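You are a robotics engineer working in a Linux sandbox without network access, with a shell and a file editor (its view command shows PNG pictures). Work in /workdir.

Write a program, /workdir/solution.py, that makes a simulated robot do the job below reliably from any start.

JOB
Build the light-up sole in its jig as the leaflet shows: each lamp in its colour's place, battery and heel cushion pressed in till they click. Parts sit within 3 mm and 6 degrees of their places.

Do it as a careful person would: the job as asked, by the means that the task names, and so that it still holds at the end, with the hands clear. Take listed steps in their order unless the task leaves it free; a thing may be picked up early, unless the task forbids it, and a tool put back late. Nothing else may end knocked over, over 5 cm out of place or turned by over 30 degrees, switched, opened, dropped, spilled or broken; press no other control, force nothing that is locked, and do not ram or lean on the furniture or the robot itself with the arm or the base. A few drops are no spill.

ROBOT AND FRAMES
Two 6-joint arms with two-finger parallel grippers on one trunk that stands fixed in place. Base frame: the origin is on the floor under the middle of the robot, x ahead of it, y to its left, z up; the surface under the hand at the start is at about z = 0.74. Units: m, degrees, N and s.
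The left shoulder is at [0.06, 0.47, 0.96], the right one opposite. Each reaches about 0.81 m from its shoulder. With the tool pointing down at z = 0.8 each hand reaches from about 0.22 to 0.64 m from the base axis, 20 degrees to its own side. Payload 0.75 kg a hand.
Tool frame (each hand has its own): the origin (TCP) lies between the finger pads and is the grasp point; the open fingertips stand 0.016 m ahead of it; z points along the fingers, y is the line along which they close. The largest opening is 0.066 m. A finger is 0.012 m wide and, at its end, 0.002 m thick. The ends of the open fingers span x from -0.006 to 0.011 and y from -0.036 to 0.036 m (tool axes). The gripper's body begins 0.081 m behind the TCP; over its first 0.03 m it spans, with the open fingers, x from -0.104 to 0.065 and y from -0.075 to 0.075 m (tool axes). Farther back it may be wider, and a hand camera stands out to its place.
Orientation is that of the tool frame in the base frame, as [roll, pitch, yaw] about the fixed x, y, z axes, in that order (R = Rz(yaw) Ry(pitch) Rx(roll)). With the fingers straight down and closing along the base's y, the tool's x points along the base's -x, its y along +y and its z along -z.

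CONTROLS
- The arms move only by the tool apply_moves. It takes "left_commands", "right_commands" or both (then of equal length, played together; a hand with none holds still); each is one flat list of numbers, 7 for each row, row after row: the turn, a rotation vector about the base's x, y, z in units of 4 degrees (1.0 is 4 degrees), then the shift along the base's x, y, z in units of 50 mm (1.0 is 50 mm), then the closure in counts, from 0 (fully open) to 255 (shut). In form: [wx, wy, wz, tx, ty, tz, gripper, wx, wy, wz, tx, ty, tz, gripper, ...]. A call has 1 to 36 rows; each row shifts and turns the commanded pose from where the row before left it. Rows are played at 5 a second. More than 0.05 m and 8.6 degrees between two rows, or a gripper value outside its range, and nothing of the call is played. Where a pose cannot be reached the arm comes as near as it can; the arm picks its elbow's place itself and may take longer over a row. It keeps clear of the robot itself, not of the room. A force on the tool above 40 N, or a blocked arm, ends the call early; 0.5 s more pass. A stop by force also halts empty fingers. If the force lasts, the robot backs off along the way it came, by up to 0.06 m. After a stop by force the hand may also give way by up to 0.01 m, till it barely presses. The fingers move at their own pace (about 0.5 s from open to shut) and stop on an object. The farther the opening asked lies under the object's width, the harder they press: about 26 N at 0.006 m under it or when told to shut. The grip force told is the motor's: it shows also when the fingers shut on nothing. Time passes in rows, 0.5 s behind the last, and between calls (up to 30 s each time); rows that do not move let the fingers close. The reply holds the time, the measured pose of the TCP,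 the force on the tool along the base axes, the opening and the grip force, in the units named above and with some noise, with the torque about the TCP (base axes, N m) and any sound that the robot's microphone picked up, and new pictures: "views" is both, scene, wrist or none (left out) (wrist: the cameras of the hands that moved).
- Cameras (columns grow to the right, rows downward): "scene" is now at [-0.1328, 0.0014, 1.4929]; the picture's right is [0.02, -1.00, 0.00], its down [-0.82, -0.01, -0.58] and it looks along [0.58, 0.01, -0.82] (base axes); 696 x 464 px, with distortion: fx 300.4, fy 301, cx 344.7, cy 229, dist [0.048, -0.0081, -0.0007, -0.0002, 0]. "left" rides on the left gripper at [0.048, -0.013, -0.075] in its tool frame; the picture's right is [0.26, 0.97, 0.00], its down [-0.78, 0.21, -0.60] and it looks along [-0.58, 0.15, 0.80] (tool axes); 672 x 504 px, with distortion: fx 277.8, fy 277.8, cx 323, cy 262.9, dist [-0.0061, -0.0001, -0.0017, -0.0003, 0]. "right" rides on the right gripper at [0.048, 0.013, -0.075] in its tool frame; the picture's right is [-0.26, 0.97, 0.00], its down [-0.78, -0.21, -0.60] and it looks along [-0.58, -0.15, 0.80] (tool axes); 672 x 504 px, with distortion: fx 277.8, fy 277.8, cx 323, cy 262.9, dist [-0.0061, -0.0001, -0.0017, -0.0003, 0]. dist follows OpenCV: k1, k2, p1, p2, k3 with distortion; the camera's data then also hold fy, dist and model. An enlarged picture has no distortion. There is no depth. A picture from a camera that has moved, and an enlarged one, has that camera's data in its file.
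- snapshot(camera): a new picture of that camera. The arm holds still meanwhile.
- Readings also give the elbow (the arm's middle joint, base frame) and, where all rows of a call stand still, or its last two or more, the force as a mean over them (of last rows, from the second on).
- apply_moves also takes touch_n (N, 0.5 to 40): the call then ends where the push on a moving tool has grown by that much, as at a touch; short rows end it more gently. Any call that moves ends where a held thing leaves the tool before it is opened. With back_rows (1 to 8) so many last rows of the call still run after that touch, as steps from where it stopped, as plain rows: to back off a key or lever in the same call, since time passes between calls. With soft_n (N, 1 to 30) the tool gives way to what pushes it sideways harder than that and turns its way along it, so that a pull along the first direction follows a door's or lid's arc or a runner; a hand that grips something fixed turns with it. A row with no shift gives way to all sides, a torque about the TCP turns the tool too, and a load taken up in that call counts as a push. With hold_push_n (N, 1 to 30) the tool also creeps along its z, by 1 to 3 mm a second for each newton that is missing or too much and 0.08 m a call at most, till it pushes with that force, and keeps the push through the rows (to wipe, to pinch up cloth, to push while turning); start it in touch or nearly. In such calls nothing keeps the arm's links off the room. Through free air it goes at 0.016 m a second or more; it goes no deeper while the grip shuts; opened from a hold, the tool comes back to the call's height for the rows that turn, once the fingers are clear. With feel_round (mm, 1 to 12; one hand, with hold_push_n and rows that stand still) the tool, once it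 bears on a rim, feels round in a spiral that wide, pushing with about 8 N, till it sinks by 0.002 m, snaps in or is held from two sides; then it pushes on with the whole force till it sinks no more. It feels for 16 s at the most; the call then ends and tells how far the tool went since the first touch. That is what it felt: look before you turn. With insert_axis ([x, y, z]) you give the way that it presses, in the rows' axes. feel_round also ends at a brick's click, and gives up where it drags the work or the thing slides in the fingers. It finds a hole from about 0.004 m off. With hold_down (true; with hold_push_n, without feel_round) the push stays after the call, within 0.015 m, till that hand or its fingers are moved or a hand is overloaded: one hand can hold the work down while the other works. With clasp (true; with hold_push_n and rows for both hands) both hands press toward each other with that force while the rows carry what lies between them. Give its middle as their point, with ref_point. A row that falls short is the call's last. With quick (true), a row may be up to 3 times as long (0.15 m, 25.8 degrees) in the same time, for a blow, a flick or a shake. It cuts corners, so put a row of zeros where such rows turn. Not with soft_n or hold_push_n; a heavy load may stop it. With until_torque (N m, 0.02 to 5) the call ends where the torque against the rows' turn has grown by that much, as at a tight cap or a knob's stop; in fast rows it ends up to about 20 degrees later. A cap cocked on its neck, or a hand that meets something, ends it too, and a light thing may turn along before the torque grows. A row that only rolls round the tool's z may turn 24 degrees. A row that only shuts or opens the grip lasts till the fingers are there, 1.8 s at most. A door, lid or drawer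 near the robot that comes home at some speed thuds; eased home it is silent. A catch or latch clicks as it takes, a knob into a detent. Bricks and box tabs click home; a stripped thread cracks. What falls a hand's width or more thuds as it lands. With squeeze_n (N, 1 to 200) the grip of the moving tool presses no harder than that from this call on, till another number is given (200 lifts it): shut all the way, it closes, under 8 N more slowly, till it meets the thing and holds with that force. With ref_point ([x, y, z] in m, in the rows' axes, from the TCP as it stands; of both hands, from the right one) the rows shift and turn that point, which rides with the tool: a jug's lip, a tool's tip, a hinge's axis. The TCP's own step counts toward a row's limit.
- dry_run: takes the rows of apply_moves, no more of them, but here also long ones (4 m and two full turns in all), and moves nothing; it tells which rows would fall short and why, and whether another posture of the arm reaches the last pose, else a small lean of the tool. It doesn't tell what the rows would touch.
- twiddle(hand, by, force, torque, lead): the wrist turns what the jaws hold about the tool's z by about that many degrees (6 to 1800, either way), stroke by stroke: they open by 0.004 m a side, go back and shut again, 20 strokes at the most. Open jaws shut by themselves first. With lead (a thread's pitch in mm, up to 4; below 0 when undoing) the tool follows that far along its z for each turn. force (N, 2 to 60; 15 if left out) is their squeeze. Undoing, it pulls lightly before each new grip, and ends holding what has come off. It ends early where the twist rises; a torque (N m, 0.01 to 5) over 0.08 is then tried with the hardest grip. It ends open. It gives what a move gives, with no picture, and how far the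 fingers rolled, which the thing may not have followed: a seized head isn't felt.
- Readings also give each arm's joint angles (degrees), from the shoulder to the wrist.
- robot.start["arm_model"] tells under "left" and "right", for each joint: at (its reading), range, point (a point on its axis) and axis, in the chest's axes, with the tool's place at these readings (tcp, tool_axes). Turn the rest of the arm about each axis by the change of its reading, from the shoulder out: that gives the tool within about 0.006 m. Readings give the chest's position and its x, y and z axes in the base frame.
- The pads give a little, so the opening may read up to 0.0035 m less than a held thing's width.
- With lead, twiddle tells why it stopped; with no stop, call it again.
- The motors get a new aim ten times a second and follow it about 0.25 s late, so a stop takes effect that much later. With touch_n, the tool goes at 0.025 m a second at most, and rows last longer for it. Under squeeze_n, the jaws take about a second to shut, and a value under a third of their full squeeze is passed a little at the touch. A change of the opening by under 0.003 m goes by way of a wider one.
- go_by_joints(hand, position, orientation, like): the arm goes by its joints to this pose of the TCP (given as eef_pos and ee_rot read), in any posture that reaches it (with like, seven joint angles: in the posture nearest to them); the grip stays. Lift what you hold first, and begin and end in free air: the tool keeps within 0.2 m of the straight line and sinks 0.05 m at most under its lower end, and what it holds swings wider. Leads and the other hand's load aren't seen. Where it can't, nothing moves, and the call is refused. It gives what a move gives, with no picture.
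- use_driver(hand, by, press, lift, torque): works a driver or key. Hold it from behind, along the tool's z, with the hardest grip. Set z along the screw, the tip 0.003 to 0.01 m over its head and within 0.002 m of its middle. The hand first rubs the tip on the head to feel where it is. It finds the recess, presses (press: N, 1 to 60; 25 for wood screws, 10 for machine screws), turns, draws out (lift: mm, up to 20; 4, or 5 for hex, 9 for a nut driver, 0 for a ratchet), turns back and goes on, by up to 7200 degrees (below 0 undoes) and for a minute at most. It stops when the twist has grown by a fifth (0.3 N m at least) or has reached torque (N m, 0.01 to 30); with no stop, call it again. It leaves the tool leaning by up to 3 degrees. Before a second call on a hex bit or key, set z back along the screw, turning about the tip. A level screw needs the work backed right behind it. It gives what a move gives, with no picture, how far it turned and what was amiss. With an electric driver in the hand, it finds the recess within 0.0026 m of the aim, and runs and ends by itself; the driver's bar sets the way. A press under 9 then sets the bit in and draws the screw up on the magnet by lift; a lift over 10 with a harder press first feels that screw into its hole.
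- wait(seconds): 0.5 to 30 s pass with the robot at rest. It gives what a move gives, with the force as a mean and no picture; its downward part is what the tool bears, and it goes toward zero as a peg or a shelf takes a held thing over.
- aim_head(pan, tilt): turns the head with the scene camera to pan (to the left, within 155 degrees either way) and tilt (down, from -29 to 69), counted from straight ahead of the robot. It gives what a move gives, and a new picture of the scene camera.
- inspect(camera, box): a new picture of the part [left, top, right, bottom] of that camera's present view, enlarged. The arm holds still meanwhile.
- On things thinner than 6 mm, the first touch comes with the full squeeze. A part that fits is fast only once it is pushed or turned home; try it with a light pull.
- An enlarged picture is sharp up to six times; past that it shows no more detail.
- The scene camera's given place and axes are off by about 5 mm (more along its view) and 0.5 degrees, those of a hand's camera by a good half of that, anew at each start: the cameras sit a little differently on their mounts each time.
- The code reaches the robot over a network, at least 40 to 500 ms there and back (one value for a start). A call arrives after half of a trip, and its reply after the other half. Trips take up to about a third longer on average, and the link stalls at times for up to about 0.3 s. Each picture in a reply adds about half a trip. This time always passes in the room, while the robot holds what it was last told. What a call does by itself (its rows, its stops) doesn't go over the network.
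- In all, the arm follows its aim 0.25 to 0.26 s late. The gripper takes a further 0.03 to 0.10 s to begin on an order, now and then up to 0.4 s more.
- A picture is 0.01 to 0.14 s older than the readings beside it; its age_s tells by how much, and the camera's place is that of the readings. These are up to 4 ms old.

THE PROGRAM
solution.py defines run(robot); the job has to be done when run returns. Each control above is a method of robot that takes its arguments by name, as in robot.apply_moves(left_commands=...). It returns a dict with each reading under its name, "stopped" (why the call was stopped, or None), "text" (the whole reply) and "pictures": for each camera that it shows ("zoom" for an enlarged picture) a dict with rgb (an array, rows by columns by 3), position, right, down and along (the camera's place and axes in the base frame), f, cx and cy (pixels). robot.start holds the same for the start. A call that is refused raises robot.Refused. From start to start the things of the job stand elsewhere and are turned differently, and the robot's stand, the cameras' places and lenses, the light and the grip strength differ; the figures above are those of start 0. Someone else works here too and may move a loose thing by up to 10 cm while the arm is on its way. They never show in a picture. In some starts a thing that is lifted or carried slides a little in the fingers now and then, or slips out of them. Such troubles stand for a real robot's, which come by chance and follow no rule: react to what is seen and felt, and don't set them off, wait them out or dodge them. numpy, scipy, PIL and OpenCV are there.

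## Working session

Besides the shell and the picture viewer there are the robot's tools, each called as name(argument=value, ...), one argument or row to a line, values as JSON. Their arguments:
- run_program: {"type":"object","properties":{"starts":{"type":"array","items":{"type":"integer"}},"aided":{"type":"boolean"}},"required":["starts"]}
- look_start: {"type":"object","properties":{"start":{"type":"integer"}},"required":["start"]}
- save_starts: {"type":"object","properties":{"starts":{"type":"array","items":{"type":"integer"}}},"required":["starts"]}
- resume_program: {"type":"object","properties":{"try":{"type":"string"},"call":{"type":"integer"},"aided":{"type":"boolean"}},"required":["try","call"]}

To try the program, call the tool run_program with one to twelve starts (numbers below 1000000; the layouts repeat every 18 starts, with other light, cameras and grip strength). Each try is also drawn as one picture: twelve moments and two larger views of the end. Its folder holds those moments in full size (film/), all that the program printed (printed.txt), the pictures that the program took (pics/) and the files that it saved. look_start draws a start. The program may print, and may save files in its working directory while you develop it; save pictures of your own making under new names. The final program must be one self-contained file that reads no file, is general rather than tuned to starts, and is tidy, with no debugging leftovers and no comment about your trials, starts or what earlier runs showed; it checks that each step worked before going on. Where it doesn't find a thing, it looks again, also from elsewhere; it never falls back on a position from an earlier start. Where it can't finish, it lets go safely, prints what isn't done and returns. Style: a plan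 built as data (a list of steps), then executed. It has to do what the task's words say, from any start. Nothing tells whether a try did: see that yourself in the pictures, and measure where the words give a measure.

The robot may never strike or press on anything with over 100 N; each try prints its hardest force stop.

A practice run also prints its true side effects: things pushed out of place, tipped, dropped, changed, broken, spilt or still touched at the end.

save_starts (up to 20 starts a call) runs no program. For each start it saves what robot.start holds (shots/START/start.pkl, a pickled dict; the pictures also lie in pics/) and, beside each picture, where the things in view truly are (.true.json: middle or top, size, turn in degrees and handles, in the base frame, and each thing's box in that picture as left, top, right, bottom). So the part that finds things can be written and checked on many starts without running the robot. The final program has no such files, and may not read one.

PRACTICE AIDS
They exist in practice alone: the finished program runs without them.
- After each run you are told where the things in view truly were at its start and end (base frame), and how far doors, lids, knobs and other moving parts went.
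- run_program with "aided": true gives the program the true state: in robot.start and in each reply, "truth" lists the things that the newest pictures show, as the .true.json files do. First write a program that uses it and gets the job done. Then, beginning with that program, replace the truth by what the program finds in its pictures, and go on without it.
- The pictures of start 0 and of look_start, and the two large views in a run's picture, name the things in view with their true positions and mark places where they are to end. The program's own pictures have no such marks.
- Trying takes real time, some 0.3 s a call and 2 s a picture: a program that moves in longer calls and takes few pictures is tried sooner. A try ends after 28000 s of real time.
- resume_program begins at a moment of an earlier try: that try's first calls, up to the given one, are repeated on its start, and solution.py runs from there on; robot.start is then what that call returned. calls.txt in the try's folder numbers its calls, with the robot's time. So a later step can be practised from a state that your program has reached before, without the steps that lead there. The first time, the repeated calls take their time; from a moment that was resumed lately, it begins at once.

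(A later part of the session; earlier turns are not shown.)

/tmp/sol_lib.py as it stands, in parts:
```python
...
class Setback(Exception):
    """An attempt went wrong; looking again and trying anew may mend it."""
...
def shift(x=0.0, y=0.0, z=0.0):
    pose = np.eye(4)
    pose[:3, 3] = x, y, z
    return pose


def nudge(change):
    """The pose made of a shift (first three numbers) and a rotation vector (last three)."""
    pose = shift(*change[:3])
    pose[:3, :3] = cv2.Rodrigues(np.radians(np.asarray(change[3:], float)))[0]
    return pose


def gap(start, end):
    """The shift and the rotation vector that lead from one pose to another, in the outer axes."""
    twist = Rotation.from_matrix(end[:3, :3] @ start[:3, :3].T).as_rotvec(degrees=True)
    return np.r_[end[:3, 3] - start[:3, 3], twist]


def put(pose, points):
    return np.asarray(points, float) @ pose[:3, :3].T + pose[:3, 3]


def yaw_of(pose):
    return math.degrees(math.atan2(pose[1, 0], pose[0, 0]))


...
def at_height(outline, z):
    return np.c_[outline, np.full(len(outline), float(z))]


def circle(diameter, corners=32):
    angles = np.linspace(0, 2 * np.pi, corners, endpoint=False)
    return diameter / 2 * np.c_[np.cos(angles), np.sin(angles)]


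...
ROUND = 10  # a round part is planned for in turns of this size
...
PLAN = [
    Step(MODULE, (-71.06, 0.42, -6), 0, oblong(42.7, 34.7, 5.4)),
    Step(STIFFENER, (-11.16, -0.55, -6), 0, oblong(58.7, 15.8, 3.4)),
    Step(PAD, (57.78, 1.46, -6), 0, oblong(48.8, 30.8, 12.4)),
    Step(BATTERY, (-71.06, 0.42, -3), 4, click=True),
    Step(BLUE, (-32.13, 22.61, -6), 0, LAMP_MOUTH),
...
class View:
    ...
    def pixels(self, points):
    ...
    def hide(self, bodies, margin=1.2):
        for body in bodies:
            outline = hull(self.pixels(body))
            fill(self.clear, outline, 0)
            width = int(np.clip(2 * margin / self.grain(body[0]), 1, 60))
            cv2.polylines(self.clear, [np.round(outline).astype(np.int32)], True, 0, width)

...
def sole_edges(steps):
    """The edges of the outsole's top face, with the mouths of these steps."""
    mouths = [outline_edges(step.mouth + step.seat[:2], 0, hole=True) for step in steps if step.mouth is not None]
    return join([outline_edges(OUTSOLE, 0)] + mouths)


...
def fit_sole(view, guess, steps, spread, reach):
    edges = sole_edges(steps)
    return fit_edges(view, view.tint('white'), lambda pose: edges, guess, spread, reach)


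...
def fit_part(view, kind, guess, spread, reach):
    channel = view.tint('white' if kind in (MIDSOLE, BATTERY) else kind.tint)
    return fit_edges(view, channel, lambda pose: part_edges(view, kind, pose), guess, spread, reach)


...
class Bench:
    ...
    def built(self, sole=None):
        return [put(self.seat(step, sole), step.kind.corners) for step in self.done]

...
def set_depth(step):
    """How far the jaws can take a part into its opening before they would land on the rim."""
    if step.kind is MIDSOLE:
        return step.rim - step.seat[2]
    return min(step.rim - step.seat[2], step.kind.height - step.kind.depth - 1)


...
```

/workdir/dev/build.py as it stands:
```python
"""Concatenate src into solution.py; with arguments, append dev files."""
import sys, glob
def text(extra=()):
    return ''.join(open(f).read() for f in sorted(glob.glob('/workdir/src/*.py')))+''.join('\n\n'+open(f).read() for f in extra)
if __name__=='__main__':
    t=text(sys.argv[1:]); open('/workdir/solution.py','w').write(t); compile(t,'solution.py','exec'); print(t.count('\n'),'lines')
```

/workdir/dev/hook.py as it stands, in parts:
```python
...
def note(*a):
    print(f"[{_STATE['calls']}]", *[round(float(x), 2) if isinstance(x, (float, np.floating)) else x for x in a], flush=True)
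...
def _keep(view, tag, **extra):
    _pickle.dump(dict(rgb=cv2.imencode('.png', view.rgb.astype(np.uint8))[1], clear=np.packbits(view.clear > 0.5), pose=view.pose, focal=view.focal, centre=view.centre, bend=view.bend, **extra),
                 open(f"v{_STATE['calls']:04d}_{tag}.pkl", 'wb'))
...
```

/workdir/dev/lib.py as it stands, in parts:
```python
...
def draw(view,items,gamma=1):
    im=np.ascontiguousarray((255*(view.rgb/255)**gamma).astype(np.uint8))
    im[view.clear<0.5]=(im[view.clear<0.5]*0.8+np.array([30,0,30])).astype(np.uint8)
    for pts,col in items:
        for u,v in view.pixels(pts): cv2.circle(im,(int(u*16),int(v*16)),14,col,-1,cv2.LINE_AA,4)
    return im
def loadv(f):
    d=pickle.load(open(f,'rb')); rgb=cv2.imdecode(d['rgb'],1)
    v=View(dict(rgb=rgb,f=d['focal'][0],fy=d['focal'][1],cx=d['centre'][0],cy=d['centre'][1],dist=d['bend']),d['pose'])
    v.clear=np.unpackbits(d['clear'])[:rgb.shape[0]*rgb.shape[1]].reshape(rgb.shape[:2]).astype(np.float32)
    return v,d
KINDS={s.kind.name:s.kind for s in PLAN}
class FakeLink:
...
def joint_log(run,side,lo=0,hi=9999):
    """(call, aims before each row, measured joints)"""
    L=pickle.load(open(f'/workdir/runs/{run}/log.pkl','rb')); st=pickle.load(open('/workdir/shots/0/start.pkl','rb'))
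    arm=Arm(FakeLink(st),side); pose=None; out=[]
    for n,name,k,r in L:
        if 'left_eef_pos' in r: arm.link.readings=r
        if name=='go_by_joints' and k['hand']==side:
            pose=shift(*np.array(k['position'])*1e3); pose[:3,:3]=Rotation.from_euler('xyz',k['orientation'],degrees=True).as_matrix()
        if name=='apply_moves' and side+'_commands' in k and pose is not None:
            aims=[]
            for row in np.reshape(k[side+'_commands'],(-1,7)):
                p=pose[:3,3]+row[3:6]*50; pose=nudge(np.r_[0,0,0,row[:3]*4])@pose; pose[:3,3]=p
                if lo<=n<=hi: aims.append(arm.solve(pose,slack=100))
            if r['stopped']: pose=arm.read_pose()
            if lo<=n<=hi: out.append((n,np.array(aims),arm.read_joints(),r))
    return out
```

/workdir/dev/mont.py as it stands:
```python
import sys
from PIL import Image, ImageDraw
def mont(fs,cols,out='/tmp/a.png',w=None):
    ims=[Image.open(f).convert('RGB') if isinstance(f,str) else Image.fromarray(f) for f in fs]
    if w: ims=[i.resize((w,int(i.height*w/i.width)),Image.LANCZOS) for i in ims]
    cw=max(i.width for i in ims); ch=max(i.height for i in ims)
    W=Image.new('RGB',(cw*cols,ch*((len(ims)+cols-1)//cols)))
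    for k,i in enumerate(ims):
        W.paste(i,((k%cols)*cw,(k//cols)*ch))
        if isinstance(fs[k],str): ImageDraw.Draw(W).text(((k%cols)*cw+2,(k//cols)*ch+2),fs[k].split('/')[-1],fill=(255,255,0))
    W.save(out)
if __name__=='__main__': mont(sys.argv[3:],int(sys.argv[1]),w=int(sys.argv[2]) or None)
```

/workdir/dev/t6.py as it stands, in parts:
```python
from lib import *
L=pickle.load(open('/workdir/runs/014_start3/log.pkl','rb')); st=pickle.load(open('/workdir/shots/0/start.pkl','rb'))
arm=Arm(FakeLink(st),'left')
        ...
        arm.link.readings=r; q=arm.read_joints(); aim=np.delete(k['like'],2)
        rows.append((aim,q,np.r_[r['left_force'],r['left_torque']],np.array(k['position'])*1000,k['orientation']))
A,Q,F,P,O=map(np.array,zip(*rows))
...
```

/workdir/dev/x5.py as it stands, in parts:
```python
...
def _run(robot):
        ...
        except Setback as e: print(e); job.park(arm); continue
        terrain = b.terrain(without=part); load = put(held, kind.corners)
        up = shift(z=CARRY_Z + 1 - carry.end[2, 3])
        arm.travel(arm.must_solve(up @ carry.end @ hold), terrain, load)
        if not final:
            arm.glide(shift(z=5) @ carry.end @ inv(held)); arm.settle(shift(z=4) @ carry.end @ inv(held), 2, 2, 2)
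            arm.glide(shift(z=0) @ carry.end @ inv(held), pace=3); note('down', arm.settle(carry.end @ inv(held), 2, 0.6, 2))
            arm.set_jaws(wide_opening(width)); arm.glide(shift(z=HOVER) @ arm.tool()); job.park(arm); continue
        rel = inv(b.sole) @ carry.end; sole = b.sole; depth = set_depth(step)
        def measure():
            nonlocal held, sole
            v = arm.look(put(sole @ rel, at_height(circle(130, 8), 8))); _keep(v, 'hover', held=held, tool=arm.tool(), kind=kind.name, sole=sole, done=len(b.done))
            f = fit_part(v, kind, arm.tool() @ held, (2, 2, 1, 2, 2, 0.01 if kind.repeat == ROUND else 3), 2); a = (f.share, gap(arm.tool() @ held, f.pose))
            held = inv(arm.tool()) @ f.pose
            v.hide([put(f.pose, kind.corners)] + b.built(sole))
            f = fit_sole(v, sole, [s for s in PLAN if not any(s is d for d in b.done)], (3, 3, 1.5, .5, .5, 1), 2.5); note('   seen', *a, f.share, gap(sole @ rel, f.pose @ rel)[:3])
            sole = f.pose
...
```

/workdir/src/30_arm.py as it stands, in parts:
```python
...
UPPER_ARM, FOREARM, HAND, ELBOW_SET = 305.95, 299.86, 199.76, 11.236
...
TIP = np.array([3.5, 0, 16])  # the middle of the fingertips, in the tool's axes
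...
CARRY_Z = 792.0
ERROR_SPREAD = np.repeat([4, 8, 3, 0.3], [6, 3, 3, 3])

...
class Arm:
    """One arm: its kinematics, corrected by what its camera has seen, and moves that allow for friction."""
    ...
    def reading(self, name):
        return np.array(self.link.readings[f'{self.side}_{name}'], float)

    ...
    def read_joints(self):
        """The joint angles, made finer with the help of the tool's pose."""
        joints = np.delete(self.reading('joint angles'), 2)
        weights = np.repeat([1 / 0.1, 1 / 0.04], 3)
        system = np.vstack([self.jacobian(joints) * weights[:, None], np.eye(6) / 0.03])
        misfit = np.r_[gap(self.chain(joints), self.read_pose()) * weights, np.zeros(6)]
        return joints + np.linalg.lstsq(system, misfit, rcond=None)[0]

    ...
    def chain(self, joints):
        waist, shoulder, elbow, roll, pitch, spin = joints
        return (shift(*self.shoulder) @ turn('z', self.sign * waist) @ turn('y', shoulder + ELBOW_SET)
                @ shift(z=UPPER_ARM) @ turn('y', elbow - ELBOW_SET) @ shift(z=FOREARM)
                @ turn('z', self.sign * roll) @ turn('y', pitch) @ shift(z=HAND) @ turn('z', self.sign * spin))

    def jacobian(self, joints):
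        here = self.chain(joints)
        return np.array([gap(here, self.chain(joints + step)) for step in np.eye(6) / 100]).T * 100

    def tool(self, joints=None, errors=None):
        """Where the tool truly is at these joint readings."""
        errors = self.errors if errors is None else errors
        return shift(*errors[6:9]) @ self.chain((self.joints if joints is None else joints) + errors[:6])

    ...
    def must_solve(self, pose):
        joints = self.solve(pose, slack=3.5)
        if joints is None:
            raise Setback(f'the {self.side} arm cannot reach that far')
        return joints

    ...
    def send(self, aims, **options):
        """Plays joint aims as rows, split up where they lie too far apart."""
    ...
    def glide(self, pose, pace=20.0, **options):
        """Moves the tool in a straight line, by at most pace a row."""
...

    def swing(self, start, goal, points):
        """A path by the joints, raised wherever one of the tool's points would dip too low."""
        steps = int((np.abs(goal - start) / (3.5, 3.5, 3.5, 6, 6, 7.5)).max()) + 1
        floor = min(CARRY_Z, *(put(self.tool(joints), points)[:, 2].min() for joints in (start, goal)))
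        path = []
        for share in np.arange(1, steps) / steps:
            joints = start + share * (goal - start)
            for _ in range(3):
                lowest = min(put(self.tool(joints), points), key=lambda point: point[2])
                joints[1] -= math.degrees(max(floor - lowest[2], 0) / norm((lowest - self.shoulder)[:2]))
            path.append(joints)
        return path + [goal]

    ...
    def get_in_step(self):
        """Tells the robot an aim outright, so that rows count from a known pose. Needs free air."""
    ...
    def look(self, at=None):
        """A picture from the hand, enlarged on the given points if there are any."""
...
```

```bash
cd /workdir; grep -v sighting runs/015_start3/printed.txt | head -34; cd dev; python3 -c "
from lib import *
fs=sorted(glob.glob('../runs/015_start3/v*_hover.pkl'))
ims=[]
for f in (fs[0],fs[5],fs[10],fs[-1]):
    v,d=loadv(f); k=KINDS[d['kind']]
    ims.append(draw(v,[(put(d['tool']@d['held'],k.corners),(255,0,0)),(put(d['sole'],sole_edges(PLAN)[0]),(255,255,0))]))
mont(ims,2)"
```

```text
[22] calibrated [ 0.04 -0.04 -0.05 -0.63 -0.    0.13 -6.89  5.74 -1.1   1.16  0.58 -1.61  0.03 -0.05 -0.09] [0.74 0.58 0.54 0.29 0.2  0.12]
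[37] calibrated [-0.02  0.05  0.19  0.3   1.46  0.94  1.22  5.7   0.98  1.97  1.63  4.88 -0.46  0.17  0.12] [0.52 0.19 0.25 0.11 0.08 0.05]
[40] PLAN green lamp right True 0.89 14 tilt 32.0 [ 27.13  62.69  49.58  18.76  37.68 144.36] [ 42.38  59.55  52.71  21.97  39.3  137.7 ]
[42] loose green lamp 0.88 61 [-0.09 -0.47  0.26 -0.   -0.    0.  ]
[43] over [ 0.12 -0.   -1.11 -0.05  0.12  0.12]
[44] at [ 0.45  0.33 -0.64 -0.07 -0.21 -0.02]
[45] grip green lamp 14 13.0 25.4
[49]    seen 0.94 [ 0.02  0.67 -0.36  2.97 -0.42 -0.01] 1.0 [-0.13  0.07 -0.45]
[54] TRIAL [-0. -0.] pre [ 0.55 -0.66  3.01] rim [1.07 0.58 0.56] end [ 2.47  2.16  0.15  0.61 -0.6   0.07] [11.6 11.6  2.5]
[56]    seen 0.97 [-0.04  0.26 -0.11  1.21  0.15  0.01] 1.0 [0.25 0.28 0.14]
[61] TRIAL [ 0. -0.] pre [2.24 1.08 6.75] rim [ 1.92  0.53 -0.01] end [ 2.07  0.99  2.5   0.38 -0.11  0.  ] [-14.8 -12.3   1.6]
[63]    seen 0.97 [-0.02  0.04  0.    0.26  0.06 -0.  ] 1.0 [ 0.18 -0.07 -0.17]
[68] TRIAL [0. 0.] pre [ 1.79 -0.78  3.46] rim [ 1.69  0.42 -0.44] end [ 1.12  2.17  1.45  0.35 -0.3   0.32] [1.2 2.7 1. ]
[70]    seen 0.95 [-0.01 -0.08  0.07 -0.09  0.06  0.  ] 0.99 [ 0.12 -0.36  0.18]
[75] TRIAL [ 0. -0.] pre [0.66 0.5  7.1 ] rim [ 1.84  0.56 -0.18] end [ 1.29  0.59  1.08  0.34 -0.1   0.14] [-0.8  0.7  1.9]
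[77]    seen 1.0 [-0.2   0.37 -0.21  1.7   0.54 -0.  ] 1.0 [-0.24 -0.03  0.25]
[82] TRIAL [-0.19  0.46] pre [0.13 0.15 5.47] rim [ 0.4   0.24 -0.16] end [ 0.1   0.31 -2.25  0.01  0.11 -0.06] [1.8 0.8 1.2]
[84]    seen 1.0 [ 0.06 -0.05  0.09 -0.04  0.05  0.  ] 0.99 [-0.94 -1.05 -0.31]
[89] TRIAL [-0.44  0.23] pre [-1.28 -1.9   2.34] rim [ 0.03  0.   -1.24] end [ 1.29  0.81 -0.61  0.2  -0.09  0.02] [1.6 2.4 1.2]
[91]    seen 1.0 [-0.    0.03 -0.16 -0.12  0.04 -0.  ] 0.99 [0.3  0.09 0.24]
[96] TRIAL [ 0.23 -0.44] pre [-0.57 -1.05 -1.21] rim [ 1.55  0.43 -1.24] end [-0.06  1.29 -0.97  0.3   0.13  0.31] [-9.6 -6.8  0.1]
[98]    seen 1.0 [-0.07 -0.04 -0.16 -0.17  0.05  0.  ] 0.99 [ 0.01 -0.26 -0.2 ]
[103] TRIAL [-0.42  0.27] pre [1.04 0.24 5.34] rim [ 0.86  0.08 -1.14] end [ 1.18  1.02 -1.75  0.3  -0.    0.03] [8.  8.6 3.8]
[105]    seen 1.0 [-0.32  0.22 -0.19  0.32  0.25 -0.  ] 0.99 [0.16 0.26 0.29]
[110] TRIAL [-0.95 -0.3 ] pre [-0.2  -2.76 -1.26] rim [ 0.03 -1.28 -1.57] end [ 0.37 -0.08 -1.61  0.12 -0.28  0.1 ] [-11.1 -11.4   0.8]
[112]    seen 1.0 [ 0.03 -0.06 -0.06 -0.21 -0.15 -0.  ] 0.99 [-0.13 -0.04 -0.28]
[117] TRIAL [0.99 0.17] pre [ 0.76 -1.51  2.65] rim [ 3.17  1.19 -1.41] end [ 1.31  1.79 -2.14  0.45 -0.03  0.31] [-9.9 -9.8 -0.4]
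[119]    seen 1.0 [-0.09 -0.01 -0.03  0.01  0.   -0.  ] 0.99 [ 1.05  0.77 -0.09]
[124] TRIAL [ 0.02 -1.  ] pre [1.1  0.01 5.12] rim [ 1.07 -1.09 -1.31] end [ 0.74 -0.77 -1.36  0.26 -0.    0.12] [-11.7 -11.7  -0.3]
[126]    seen 0.94 [-0.01  0.05 -0.14  0.12  0.04 -0.  ] 1.0 [-0.19  0.19 -0.05]
[131] TRIAL [-0.97 -0.24] pre [ 0.82 -1.18  4.67] rim [ 0.98 -0.87 -1.31] end [ 1.54  0.31 -1.79  0.43 -0.11 -0.04] [13.9 11.8  3. ]
[133]    seen 0.94 [-0.   -0.04 -0.09 -0.1  -0.09 -0.  ] 1.0 [0.03 0.01 0.09]
[138] TRIAL [-0.72  1.32] pre [-0.68  1.16  6.23] rim [1.22 1.55 1.19] end [ 0.73  1.4  -2.51  0.13 -0.21  0.13] [-12.6 -11.5  -0.1]
[140]    seen 0.97 [-0.04 -0.02 -0.21  0.   -0.02  0.  ] 0.99 [0.15 0.08 0.2 ]
```

View /tmp/a.png

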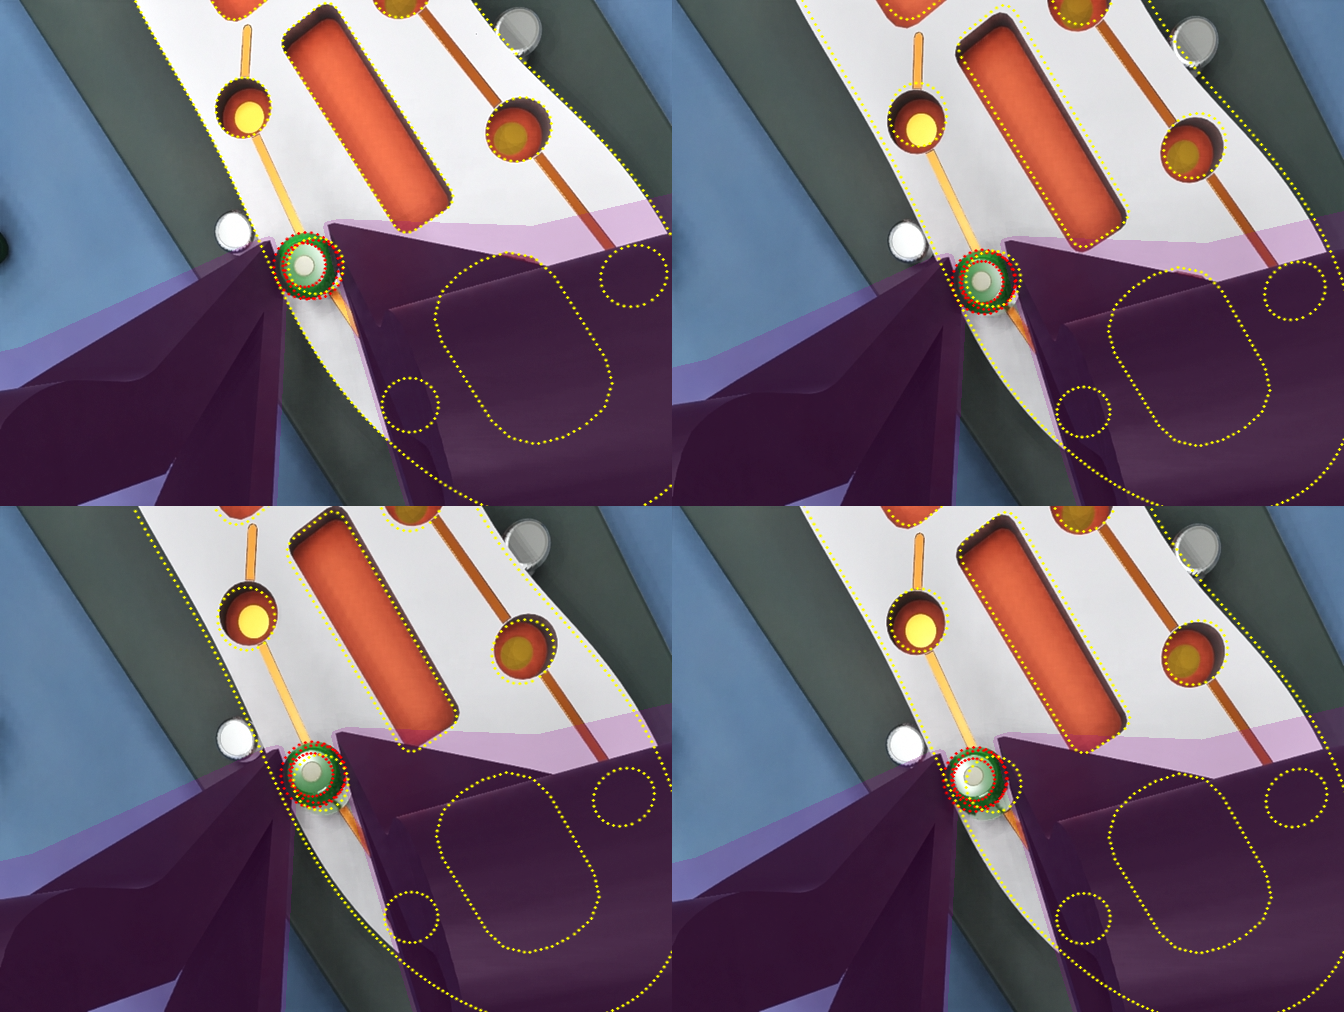

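```bash
cd /workdir/dev; cat > t7.py <<'E'
from lib import *
L=pickle.load(open('/workdir/runs/012_start3/log.pkl','rb')); st=pickle.load(open('/workdir/shots/0/start.pkl','rb'))
arm=Arm(FakeLink(st),'left')
def torques(q,f,t):
    w=lambda q: put(arm.chain(q),(0,0,-HAND))
    Jw=np.array([w(q+s)-w(q) for s in np.eye(6)[:3]/100]).T*100*180/np.pi/1000
    J=arm.jacobian(q)
    return np.r_[Jw.T@f, J[3:,3:].T@t]
for lo,hi in ((7,50),(131,150)):
    Q=[];T=[]
    for n,name,k,r in L:
        if lo<=n<=hi:
            arm.link.readings=r; q=arm.read_joints(); Q.append(q); T.append(torques(q,np.array(r['left_force']),np.array(r['left_torque'])))
    Q=np.array(Q);T=np.array(T)
    for j in range(6):
        c=np.polyfit(np.radians(Q[:,j]),T[:,j],1); print(lo,j,round(c[0],1),np.ptp(Q[:,j]).round(2),np.ptp(T[:,j]).round(2),np.corrcoef(Q[:,j],T[:,j])[0,1].round(2))
L=pickle.load(open('/workdir/runs/014_start3/log.pkl','rb'))
rows=[]
for n,name,k,r in L:
    if name=='go_by_joints' and k['hand']=='left' and n>6:
        arm.link.readings=r; q=arm.read_joints(); aim=np.delete(k['like'],2)
        rows.append((q-aim,torques(q,np.array(r['left_force']),np.array(r['left_torque']))))
E,T=map(np.array,zip(*rows))
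print('err mean',E.mean(0),'std',E.std(0)); print('torque 2/98%',np.percentile(T,[2,50,98],axis=0))
for i in range(116,172,2): print(E[i],T[i])
E
python3 t7.py; python3 -c "import mujoco" 
```

```text
7 0 164.0 0.07 1.42 0.19
7 1 269.2 0.06 1.31 0.35
7 2 220.3 0.33 1.65 0.93
7 3 12.8 0.09 0.11 0.28
7 4 70.1 0.19 0.31 0.93
7 5 -4.4 0.1 0.07 -0.19
131 0 379.0 0.01 0.95 0.09
131 1 444.3 0.03 1.86 0.16
131 2 77.7 0.11 0.59 0.33
131 3 -4.3 0.01 0.12 -0.01
131 4 -2.0 0.1 0.2 -0.03
131 5 -14.0 0.03 0.05 -0.11
err mean [-0.01  1.22  0.35 -0.17  0.07 -0.01] std [0.07 0.65 0.17 0.18 0.21 0.19]
torque 2/98% [[-0.66 -2.14 -1.7  -0.11 -0.3  -0.08]
 [-0.06 -0.38 -0.04 -0.03  0.03 -0.01]
 [ 0.61  3.52  1.73  0.09  0.31  0.06]]
[ 0.02  1.11  0.51 -0.35 -0.04  0.03] [ 0.02  0.    1.35  0.1  -0.25  0.02]
[ 0.02  1.11  0.21 -0.57  0.36  0.11] [-0.28 -0.64  1.73 -0.06 -0.29 -0.03]
[ 0.04  1.12  0.13 -0.26  0.26  0.14] [-0.12 -0.36 -0.38 -0.08  0.25 -0.08]
[ 0.03  1.13  0.15 -0.4   0.19  0.12] [-0.11 -0.43 -0.39 -0.08  0.26 -0.08]
[ 0.03  1.15  0.15 -0.2   0.18  0.12] [-0.35 -0.45 -0.47 -0.09  0.25 -0.08]
[ 0.03  1.14  0.23  0.04 -0.09 -0.18] [ 0.02 -0.57 -1.6  -0.04  0.33 -0.01]
[ 0.01  1.16  0.23  0.05  0.11 -0.19] [ 0.34 -0.81  0.11  0.06 -0.27  0.05]
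[ 0.    1.17  0.2   0.25  0.17 -0.19] [ 0.46  0.1   0.43  0.06 -0.23 -0.  ]
[-0.    1.18  0.24  0.15  0.12 -0.19] [-0.01 -0.55 -0.91  0.1   0.23  0.07]
[-0.01  1.17  0.3   0.35  0.07 -0.29] [-0.4  -0.52 -1.32  0.04  0.32  0.03]
[-0.02  1.19  0.31  0.24  0.07 -0.28] [-0.09 -0.31 -0.71  0.08  0.2   0.04]
[-0.02  1.19  0.32  0.04  0.07 -0.29] [-0.19 -0.47 -0.2   0.05  0.1   0.03]
[-0.01  1.19  0.32 -0.25  0.08 -0.27] [-0.28  0.2   1.01  0.   -0.13 -0.02]
[-0.01  1.18  0.3  -0.45  0.07  0.22] [ 0.24  0.05  1.14 -0.06 -0.27 -0.08]
[-0.05  1.21  0.24 -0.55  0.1   0.32] [-0.27 -0.06  0.46 -0.01 -0.08 -0.02]
[-0.    1.21  0.25 -0.56  0.09  0.43] [-0.36 -0.23 -0.24  0.03  0.09 -0.04]
[-0.08  1.21  0.25 -0.55  0.11  0.12] [ 0.2  -0.16  0.26 -0.05 -0.11  0.02]
[-0.07  1.22  0.25 -0.54  0.1   0.12] [-0.82 -0.2  -0.03 -0.03 -0.01  0.02]
[ 0.04  1.22  0.25 -0.54  0.1   0.12] [-0.18 -0.11 -0.8  -0.1   0.16 -0.03]
[ 0.13  1.22  0.26 -0.48  0.09  0.01] [ 0.42  0.12 -0.08 -0.06 -0.07 -0.03]
[ 0.22  1.22  0.23 -0.47  0.26  0.33] [ 0.56 -0.09  1.12 -0.09 -0.17 -0.07]
[ 0.26  1.23  0.23 -0.46  0.25  0.34] [ 0.15  0.3   0.47 -0.05 -0.13 -0.03]
[ 0.18  1.22  0.15 -0.47  0.39  0.33] [ 0.46 -1.12  0.97 -0.07 -0.12  0.01]
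[ 0.23  1.21  0.13 -0.44  0.38  0.22] [ 0.2  -0.34  0.19 -0.06 -0.01  0.01]
[ 0.2   1.24  0.21 -0.44  0.09  0.13] [ 0.21  0.04 -1.29 -0.1   0.24 -0.05]
[ 0.09  1.22  0.34 -0.37 -0.03  0.13] [-0.5   0.04 -0.69 -0.02  0.21 -0.03]
[-0.01  1.23  0.33 -0.38 -0.13  0.23] [-0.09  0.27 -1.31 -0.02  0.3  -0.05]
[-0.09  1.23  0.11 -0.28  0.34  0.21] [-0.91 -0.34 -0.53 -0.    0.22  0.  ]
```

```bash
cd /workdir; python3 - <<'E'
s=open('src/30_arm.py').read()
s=s.replace("""ERROR_SPREAD = np.repeat""","""STIFFNESS = np.radians([170, 120, 220, 16, 70, 15]) * 1000  # N mm a degree
REST = np.array([0.05, 0.5, 0.38, -0.15, 0.07, 0])  # how far the joints rest from their aims in a slow descent
ERROR_SPREAD = np.repeat""")
s=s.replace("""    def swing(self""","""    def steer(self, poses, pushes=0.0, **options):
        \"\"\"A slow descent through these poses, the fingertips pressing down with so many newtons.\"\"\"
        aims, waist = [], self.joints[0]
        for pose, push in zip(poses, np.broadcast_to(pushes, len(poses))):
            joints = self.must_solve(pose)
            tip = put(self.tool(joints), TIP)
            levers = np.array([tip[2] - put(self.tool(joints + step), TIP)[2] for step in np.degrees(np.eye(6)) / 1e4]) * 1e4
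            aims.append(joints - REST + push * levers / STIFFNESS)
            aims[-1][0] += np.clip(3 * (joints[0] - waist), -0.12, 0.12)
        reply = self.send(aims, **options)
        if reply['stopped']:
            raise Setback(f'the {self.side} arm was stopped: {reply["stopped"]}')
        return reply

    def swing(self""")
open('src/30_arm.py','w').write(s)
s=open('dev/x5.py').read()
a=s.index("        rel = inv(b.sole)"); 
s=s[:a]+'''        rel = inv(b.sole) @ carry.end; sole = b.sole; depth = set_depth(step); held0 = held
        rel = rel @ shift(z=depth)
        def measure():
            nonlocal held, sole
            v = arm.look(put(sole @ rel, at_height(circle(130, 8), 8))); _keep(v, 'hover', held=held, tool=arm.tool(), kind=kind.name, sole=sole, done=len(b.done))
            f = fit_part(v, kind, arm.tool() @ held0, (2, 2, 0.1, 0.5, 0.5, 0.01 if kind.repeat == ROUND else 3), 2); a = (f.share, gap(arm.tool() @ held0, f.pose))
            held = inv(arm.tool()) @ f.pose
            v.hide([put(f.pose, kind.corners)] + b.built(sole))
            f = fit_sole(v, sole, [s for s in PLAN if not any(s is d for d in b.done)], (3, 3, 1.5, .5, .5, 1), 2.5); note('   seen', *a, f.share, gap(sole @ rel, f.pose @ rel)[:3])
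            sole = f.pose
        def where(): return gap(sole @ rel, arm.tool() @ held)
        arm.glide(shift(z=10) @ sole @ rel @ inv(held)); measure()
        rng = np.random.default_rng(1)
        for trial in range(24):
            seat = sole @ rel; u = np.r_[(seat[:2, 3] - arm.shoulder[:2]), 0]; u /= norm(u); t = np.array([-u[1], u[0], 0])
            def at(r, s, z, tilt=0):
                p = nudge(np.r_[0, 0, 0, t * tilt]) @ seat; p[:3, 3] = seat[:3, 3] + r * u + s * t + (0, 0, z); return p @ inv(held)
            def w():
                g = where(); return np.array([g[:3] @ u, g[:3] @ t, g[2]])
            try:
                if trial % 2 == 0:
                    arm.glide(at(0, 0, 7)); arm.steer([at(0, 0, z) for z in (6, 5, 4, 3)]); w0 = w()
                    arm.steer([at(0, 0, z) for z in (2, 1, 0.5, 0, -0.5, -1, -1.5, -1.5, -1.5, -1.5, -1.5)], [0] * 7 + [0.5, 1, 1.5, 2]); w1 = w()
                    arm.steer([at(r, s, -1.5) for r, s in ((1.5, 0), (0, 1.5), (-1.5, 0), (0, -1.5), (0, 0))], 2)
                    note('FLAT', w0, w1, w(), arm.reading('force'))
                else:
                    T = 8; sg = 1 if trial % 4 == 1 else -1
                    arm.glide(at(-2 * sg, 0, 8, T * sg)); arm.steer([at(-2 * sg, 0, z, T * sg) for z in (7, 6, 5, 4)]); w0 = w()
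                    arm.steer([at(-2 * sg, 0, z, T * sg) for z in (2.5, 1, 0, 0)] + [at(r * sg, 0, 0, T * sg) for r in (-1, 0, 1, 2)], [0, 0, 0.5, 1.5, 2, 2, 2, 2]); w1 = w()
                    arm.steer([at(r * sg, 0, z, k * sg) for r, z, k in ((2, -0.5, 6), (1.5, -1, 4), (1, -2, 2), (0, -3, 0))], 2)
                    note('TILT', sg, w0, w1, w(), arm.reading('force'))
            except Setback as e: print(e)
            try: arm.glide(shift(z=9 - where()[2]) @ arm.tool(), pace=4)
            except Setback as e: print(e)
            if not arm.in_step: arm.get_in_step()
            measure()
        return
'''
open('dev/x5.py','w').write(s)
E
python3 dev/build.py dev/hook.py dev/x5.py
```

```text
1152 lines
```

run_program(
  starts=[3],
)

```text
start 3: the program ran to its end; ended at 348 s after 195 calls; force stops 0; side effects: lit lamp1 is still touched; picture: runs/016_start3/film.png
truly, at the start (base frame, m): flasher module middle [0.421, 0.102, 0.745], turned 93.0 degrees; sole stiffener middle [0.321, 0.323, 0.747], turned 24.0 degrees; forefoot pad middle [0.474, 0.218, 0.747], turned -115.0 degrees; lamp capsule middle [0.356, -0.269, 0.747], turned -108.0 degrees; lamp capsule middle [0.447, -0.206, 0.747], turned -166.0 degrees; lamp capsule middle [0.337, -0.081, 0.747], turned -168.0 degrees; lamp capsule middle [0.478, -0.171, 0.747], turned -153.0 degrees; lamp capsule middle [0.366, -0.232, 0.747], turned -45.0 degrees; midsole middle [0.582, -0.268, 0.748], turned -107.0 degrees; flasher battery middle [0.388, 0.339, 0.745], turned -71.0 degrees; heel cushion middle [0.636, 0.217, 0.745], turned -136.0 degrees; outsole middle [0.555, 0.03, 0.755], turned -90.0 degrees
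truly, at the end (base frame, m): flasher module middle [0.421, 0.102, 0.745], turned 93.0 degrees; sole stiffener middle [0.321, 0.323, 0.747], turned 24.0 degrees; forefoot pad middle [0.474, 0.218, 0.747], turned -115.0 degrees; lamp capsule middle [0.356, -0.269, 0.747], turned -108.0 degrees; lamp capsule middle [0.521, 0.014, 0.778], turned 34.0 degrees; lamp capsule middle [0.447, -0.206, 0.747], turned -166.0 degrees; lamp capsule middle [0.337, -0.081, 0.747], turned -168.0 degrees; lamp capsule middle [0.478, -0.171, 0.747], turned -153.0 degrees; lamp capsule middle [0.366, -0.232, 0.747], turned -45.0 degrees; midsole middle [0.582, -0.268, 0.748], turned -107.0 degrees; flasher battery middle [0.388, 0.339, 0.745], turned -71.0 degrees; heel cushion middle [0.636, 0.217, 0.745], turned -136.0 degrees; outsole middle [0.554, 0.029, 0.755], turned -89.0 degrees; leaflet middle [0.807, 0.092, 0.873], turned -92.0 degrees
10.   7.7]
[111]    seen 0.82 [-0.52 -0.85  0.03 -0.13  0.07  0.  ] 0.98 [-0.06 -0.45  0.02]
[115] FLAT [-2.5   0.11  1.5 ] [-2.02 -1.23 -5.6 ] [-2.4  -0.85 -7.17] [-13.5 -12.6   5.4]
[117]    seen 0.79 [-0.5  -0.89  0.02 -0.11  0.06 -0.  ] 0.98 [ 0.06 -0.12 -0.21]
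[121] TILT -1 [ 2.07 -1.12  3.43] [-1.62 -0.57 -6.2 ] [-2.82 -0.93 -6.47] [-12.7 -11.4   6.9]
[123]    seen 0.85 [-0.64 -0.48  0.01  0.1  -0.04 -0.  ] 0.99 [0.09 0.1  0.09]
[127] FLAT [-1.17 -1.44  2.91] [-0.44 -0.31 -3.64] [-0.51  0.21 -4.24] [-1.4 -0.6  7.2]
[129]    seen 0.79 [-0.63 -0.69  0.02 -0.16  0.09  0.  ] 0.99 [ 0.06 -0.04 -0.03]
[133] TILT 1 [-2.43 -1.68  3.62] [-1.92 -1.37 -6.5 ] [-0.35 -0.71 -7.2 ] [9.6 9.3 7.9]
[135]    seen 0.79 [-0.45 -0.71  0.02 -0.07  0.04  0.  ] 0.98 [ 0.17  0.24 -0.01]
[139] FLAT [-0.86 -2.14  3.86] [-2.6  -0.66 -6.6 ] [-2.6  -0.6  -6.89] [-13.1 -11.8   5.4]
[141]    seen 0.82 [-0.72 -0.56  0.02 -0.12  0.07  0.  ] 0.98 [-0.24 -0.09 -0.02]
[145] TILT -1 [ 0.92 -0.73  3.03] [-1.3  -0.04 -6.27] [-2.88 -0.43 -6.93] [-13.3 -11.9   5.1]
[147]    seen 0.86 [-0.65 -0.49  0.02 -0.18  0.1   0.  ] 0.99 [-0.1  -0.17  0.19]
[151] FLAT [-1.08 -0.37  3.18] [-2.51 -0.52 -6.52] [-2.16 -0.52 -7.21] [ -9.9 -10.3   6.5]
[153]    seen 0.79 [-0.51 -0.58  0.01 -0.09  0.05 -0.  ] 0.98 [0.1  0.06 0.05]
[157] TILT 1 [-1.8  -1.31  6.82] [-1.72 -1.11 -6.87] [-0.15 -0.8  -7.48] [11.3 11.4  6.8]
[159]    seen 0.83 [-0.6  -0.38  0.02 -0.15  0.09  0.  ] 0.99 [ 0.15  0.59 -0.18]
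[163] FLAT [ 0.94 -1.01  6.17] [-0.88 -0.1  -4.07] [-0.98  0.   -4.28] [-1.9 -2.9  6.7]
[165]    seen 0.79 [-0.48 -0.53  0.   -0.09  0.05 -0.  ] 0.99 [0.05 0.11 0.02]
[169] TILT -1 [ 1.65 -0.72  5.33] [-1.52 -0.61 -6.08] [-3.11 -1.05 -7.07] [-14.3 -11.5   5.1]
[171]    seen 0.82 [-0.46 -0.29  0.01 -0.07  0.04  0.  ] 0.98 [-0.14 -0.69  0.04]
[175] FLAT [-1.36 -0.04  2.22] [-2.   -0.34 -4.47] [-2.8  -0.65 -6.89] [-14.5 -13.4   5.8]
[177]    seen 0.85 [-0.58 -0.21  0.02 -0.11  0.06  0.  ] 0.98 [-0.11  0.01  0.18]
[181] TILT 1 [-2.95 -1.54  4.09] [-2.32 -0.91 -7.18] [-0.59 -0.5  -7.54] [9.1 8.6 8.5]
[183]    seen 0.86 [-0.59 -0.13  0.02 -0.17  0.1   0.  ] 0.99 [ 0.35  0.39 -0.3 ]
[187] FLAT [-0.6  -0.46  3.61] [-2.73 -0.54 -5.87] [-2.35 -0.51 -7.08] [-1.1 -2.4  4.3]
[189]    seen 0.71 [-0.3  -0.42  0.01 -0.05  0.03 -0.  ] 0.99 [-0.28 -0.48  0.21]
[193] TILT -1 [ 1.45 -1.01  5.36] [-1.56 -0.66 -6.21] [-3.05 -0.99 -6.81] [-13.4 -13.6   5.9]
[195]    seen 0.82 [-0.36  0.04  0.01 -0.09  0.06  0.  ] 0.99 [ 0.1  -0.11 -0.05]
```

```bash
cd /workdir; grep -E "FLAT|TILT|seen|PLAN|Error|stopped" runs/016_start3/printed.txt | head -30
```

```text
[40] PLAN green lamp right True 0.89 14 tilt 32.0 [ 27.13  62.52  49.95  18.78  37.44 144.31] [ 42.38  59.52  52.78  21.94  39.21 137.71]
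[51]    seen 0.85 [-0.09  0.03 -0.01  0.12 -0.07  0.  ] 1.0 [-0.05  0.23 -0.02]
[55] FLAT [-1.4  -0.77  3.36] [-1.41  0.29 -6.3 ] [-1.27  0.26 -6.35] [-10.6  -8.3   6.8]
[57]    seen 0.88 [-0.05 -0.01  0.01 -0.05  0.04  0.  ] 0.99 [-0.46 -1.49  0.8 ]
[61] TILT 1 [-1.66 -0.13  3.14] [-1.17 -0.3  -6.42] [ 0.84  0.23 -7.46] [13.  11.1  6.3]
[63]    seen 0.88 [-0.15  0.06  0.01 -0.06  0.05  0.  ] 0.99 [-0.01 -0.14 -0.82]
[67] FLAT [-0.73 -0.88  1.09] [-0.47 -0.17 -2.  ] [-1.29 -0.4  -4.07] [-7.2 -7.6  4.1]
[69]    seen 0.82 [-0.22 -0.12 -0.    0.1  -0.05 -0.  ] 0.99 [-0.15  0.12 -0.3 ]
[73] TILT -1 [1.34 0.37 3.54] [ 0.35 -0.17 -3.01] [-2.22 -1.21 -5.52] [-15.6 -14.9   9. ]
[75]    seen 0.68 [-0.2   0.47 -0.01  0.24 -0.13  0.  ] 0.97 [0.19 0.26 0.1 ]
[79] FLAT [-0.31 -1.13  1.91] [ 0.2  -0.16 -1.93] [ 0.08  0.26 -2.78] [-8.6 -8.3  8.1]
[81]    seen 0.71 [-0.74  0.74 -0.    0.16 -0.05 -0.  ] 0.99 [ 0.01  0.11 -0.09]
[85] TILT 1 [-2.14 -0.34  3.49] [-2.1  -0.32 -5.46] [ 0.33  0.1  -7.27] [9.2 8.5 8.9]
[87]    seen 0.88 [-0.7  -0.67  0.02  0.17 -0.07 -0.  ] 0.99 [-0.2   0.07  0.03]
[91] FLAT [-2.12 -0.5  -0.84] [-1.76 -0.56 -4.61] [-1.82 -0.6  -4.97] [-8.6 -7.1  6.9]
[93]    seen 0.85 [-0.64 -0.74  0.02  0.07 -0.03 -0.  ] 0.99 [0.22 0.04 0.14]
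[97] TILT -1 [-0.51  0.79  3.37] [-0.49 -0.12 -4.79] [-2.92 -0.72 -7.04] [-14.6 -13.4   7.6]
[99]    seen 0.82 [-0.56 -0.68  0.01  0.1  -0.05  0.  ] 0.98 [-0.31 -0.19 -0.14]
[103] FLAT [-1.07 -0.58  3.2 ] [-1.04 -0.37 -4.22] [-0.88 -0.51 -4.46] [-0.2 -0.2  8. ]
[105]    seen 0.82 [-0.58 -0.65  0.01  0.18 -0.08 -0.  ] 0.99 [0.14 0.15 0.19]
[109] TILT 1 [-2.16 -0.81  4.28] [-2.03 -0.78 -6.58] [-0.29 -0.64 -7.46] [12.4 10.   7.7]
[111]    seen 0.82 [-0.52 -0.85  0.03 -0.13  0.07  0.  ] 0.98 [-0.06 -0.45  0.02]
[115] FLAT [-2.5   0.11  1.5 ] [-2.02 -1.23 -5.6 ] [-2.4  -0.85 -7.17] [-13.5 -12.6   5.4]
[117]    seen 0.79 [-0.5  -0.89  0.02 -0.11  0.06 -0.  ] 0.98 [ 0.06 -0.12 -0.21]
[121] TILT -1 [ 2.07 -1.12  3.43] [-1.62 -0.57 -6.2 ] [-2.82 -0.93 -6.47] [-12.7 -11.4   6.9]
[123]    seen 0.85 [-0.64 -0.48  0.01  0.1  -0.04 -0.  ] 0.99 [0.09 0.1  0.09]
[127] FLAT [-1.17 -1.44  2.91] [-0.44 -0.31 -3.64] [-0.51  0.21 -4.24] [-1.4 -0.6  7.2]
[129]    seen 0.79 [-0.63 -0.69  0.02 -0.16  0.09  0.  ] 0.99 [ 0.06 -0.04 -0.03]
[133] TILT 1 [-2.43 -1.68  3.62] [-1.92 -1.37 -6.5 ] [-0.35 -0.71 -7.2 ] [9.6 9.3 7.9]
[135]    seen 0.79 [-0.45 -0.71  0.02 -0.07  0.04  0.  ] 0.98 [ 0.17  0.24 -0.01]
```

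```bash
cd /workdir/dev; python3 -c "
from lib import *
fs=sorted(glob.glob('../runs/016_start3/v*_hover.pkl'))
ims=[]
for f in (fs[0],fs[3],fs[8],fs[-1]):
    v,d=loadv(f); k=KINDS[d['kind']]; p=d['tool']@d['held']; print(p[:3,3], d['sole'][:3,3], yaw_of(d['sole']), (d['sole']@shift(*PLAN[8].seat))[:3,3])
    u,w=v.pixels(p[:3,3]).astype(int)
    im=draw(v,[]); ims.append(cv2.resize(im[w-60:w+60,u-70:u+70],None,fx=3,fy=3,interpolation=cv2.INTER_CUBIC))
mont(ims,4)"; ls ../runs/016_start3/film
```

```text
[518.54  23.11 773.85] [548.62  36.31 762.  ] -89.79148676315384 [517.98  24.39 756.  ]
[514.66  19.63 763.39] [548.    35.19 761.9 ] -89.25156929861872 [517.46  22.98 755.96]
[514.89  18.8  765.21] [548.12  35.62 761.87] -89.55432855260527 [517.54  23.58 755.84]
[514.6   18.42 767.72] [547.98  35.21 761.96] -89.24615072520763 [517.46  23.   755.95]
00_0s.png
01_13s.png
02_48s.png
03_71s.png
04_91s.png
05_119s.png
06_141s.png
07_177s.png
08_210s.png
09_247s.png
10_306s.png
11_348s.png
```

View /tmp/a.png

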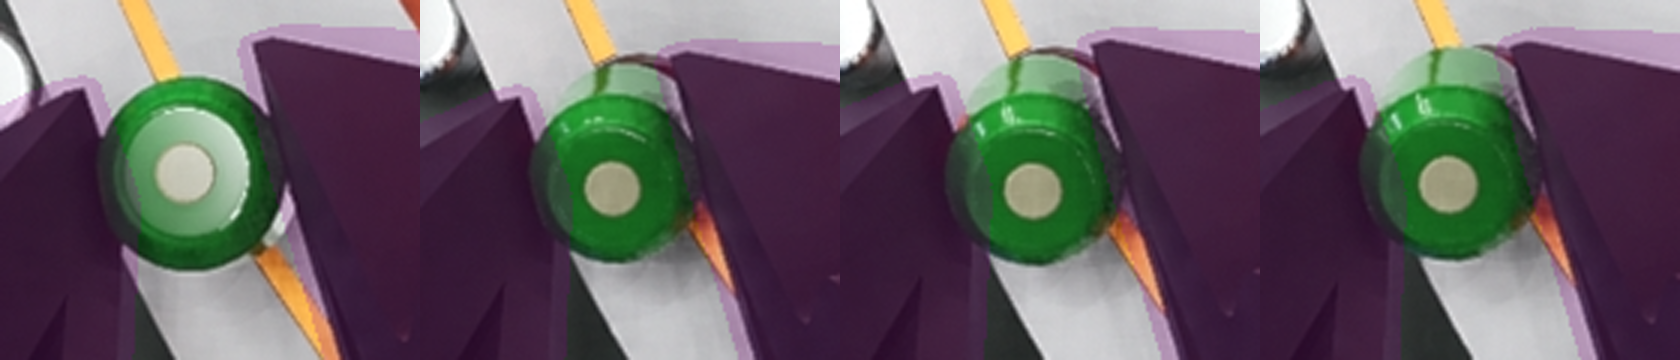

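```bash
cd /workdir; python3 -c "
import json,glob
d=json.load(open(glob.glob('shots/0/pics/*scene*.true.json')[0]))
for x in (d if isinstance(d,list) else d.get('things',d)): print(x)
" | cut -c1-330; ls runs/007_start15 runs/007_start15/pics | head -60
```

```text
{'name': 'flasher module', 'centre': [0.403, 0.099, 0.745], 'size': [0.042, 0.034, 0.01], 'yaw': 72.0, 'tilt': 0, 'foot_top_z': [0.74, 0.75], 'box': [309, 216, 326, 230]}
{'name': 'sole stiffener', 'centre': [0.588, 0.345, 0.747], 'size': [0.058, 0.015, 0.014], 'yaw': 167.0, 'tilt': 0, 'foot_top_z': [0.74, 0.754], 'box': [242, 169, 255, 185]}
{'name': 'forefoot pad', 'centre': [0.655, 0.228, 0.747], 'size': [0.048, 0.03, 0.014], 'yaw': -148.0, 'tilt': 0, 'foot_top_z': [0.74, 0.754], 'box': [280, 157, 291, 169]}
{'name': 'lamp capsule', 'centre': [0.352, -0.193, 0.747], 'size': [0.014, 0.014, 0.015], 'yaw': 78.0, 'tilt': 0, 'foot_top_z': [0.74, 0.755], 'box': [414, 235, 419, 242]}
{'name': 'lamp capsule', 'centre': [0.499, 0.051, 0.747], 'size': [0.014, 0.014, 0.015], 'yaw': 55.0, 'tilt': 0, 'foot_top_z': [0.74, 0.755], 'box': [333, 195, 337, 201]}
{'name': 'lamp capsule', 'centre': [0.535, -0.239, 0.747], 'size': [0.014, 0.014, 0.015], 'yaw': 109.0, 'tilt': 0, 'foot_top_z': [0.74, 0.755], 'box': [422, 188, 427, 194]}
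{'name': 'lamp capsule', 'centre': [0.408, -0.029, 0.747], 'size': [0.014, 0.014, 0.015], 'yaw': 159.0, 'tilt': 0, 'foot_top_z': [0.74, 0.755], 'box': [357, 219, 362, 225]}
{'name': 'lamp capsule', 'centre': [0.459, -0.009, 0.747], 'size': [0.014, 0.014, 0.015], 'yaw': -132.0, 'tilt': 0, 'foot_top_z': [0.74, 0.755], 'box': [351, 206, 356, 211]}
{'name': 'lamp capsule', 'centre': [0.444, -0.084, 0.747], 'size': [0.014, 0.014, 0.015], 'yaw': -163.0, 'tilt': 0, 'foot_top_z': [0.74, 0.755], 'box': [375, 210, 380, 215]}
{'name': 'midsole', 'centre': [0.61, -0.269, 0.748], 'size': [0.204, 0.076, 0.017], 'yaw': -93.0, 'tilt': 0, 'foot_top_z': [0.74, 0.757], 'box': [400, 165, 462, 186]}
{'name': 'flasher battery', 'centre': [0.526, 0.207, 0.745], 'size': [0.024, 0.016, 0.011], 'yaw': -64.0, 'tilt': 0, 'foot_top_z': [0.74, 0.751], 'box': [283, 188, 292, 195]}
{'name': 'heel cushion', 'centre': [0.482, 0.104, 0.745], 'size': [0.03, 0.03, 0.01], 'yaw': -2.0, 'tilt': 0, 'foot_top_z': [0.74, 0.75], 'box': [313, 199, 323, 207]}
{'name': 'outsole', 'centre': [0.605, 0.03, 0.755], 'size': [0.214, 0.086, 0.014], 'yaw': -90.0, 'tilt': 0, 'foot_top_z': [0.748, 0.762], 'box': [312, 164, 374, 184]}
runs/007_start15:
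calls.txt
film.png
log.pkl
printed.txt
solution.pyls: cannot access 'runs/007_start15/pics': No such file or directory
```

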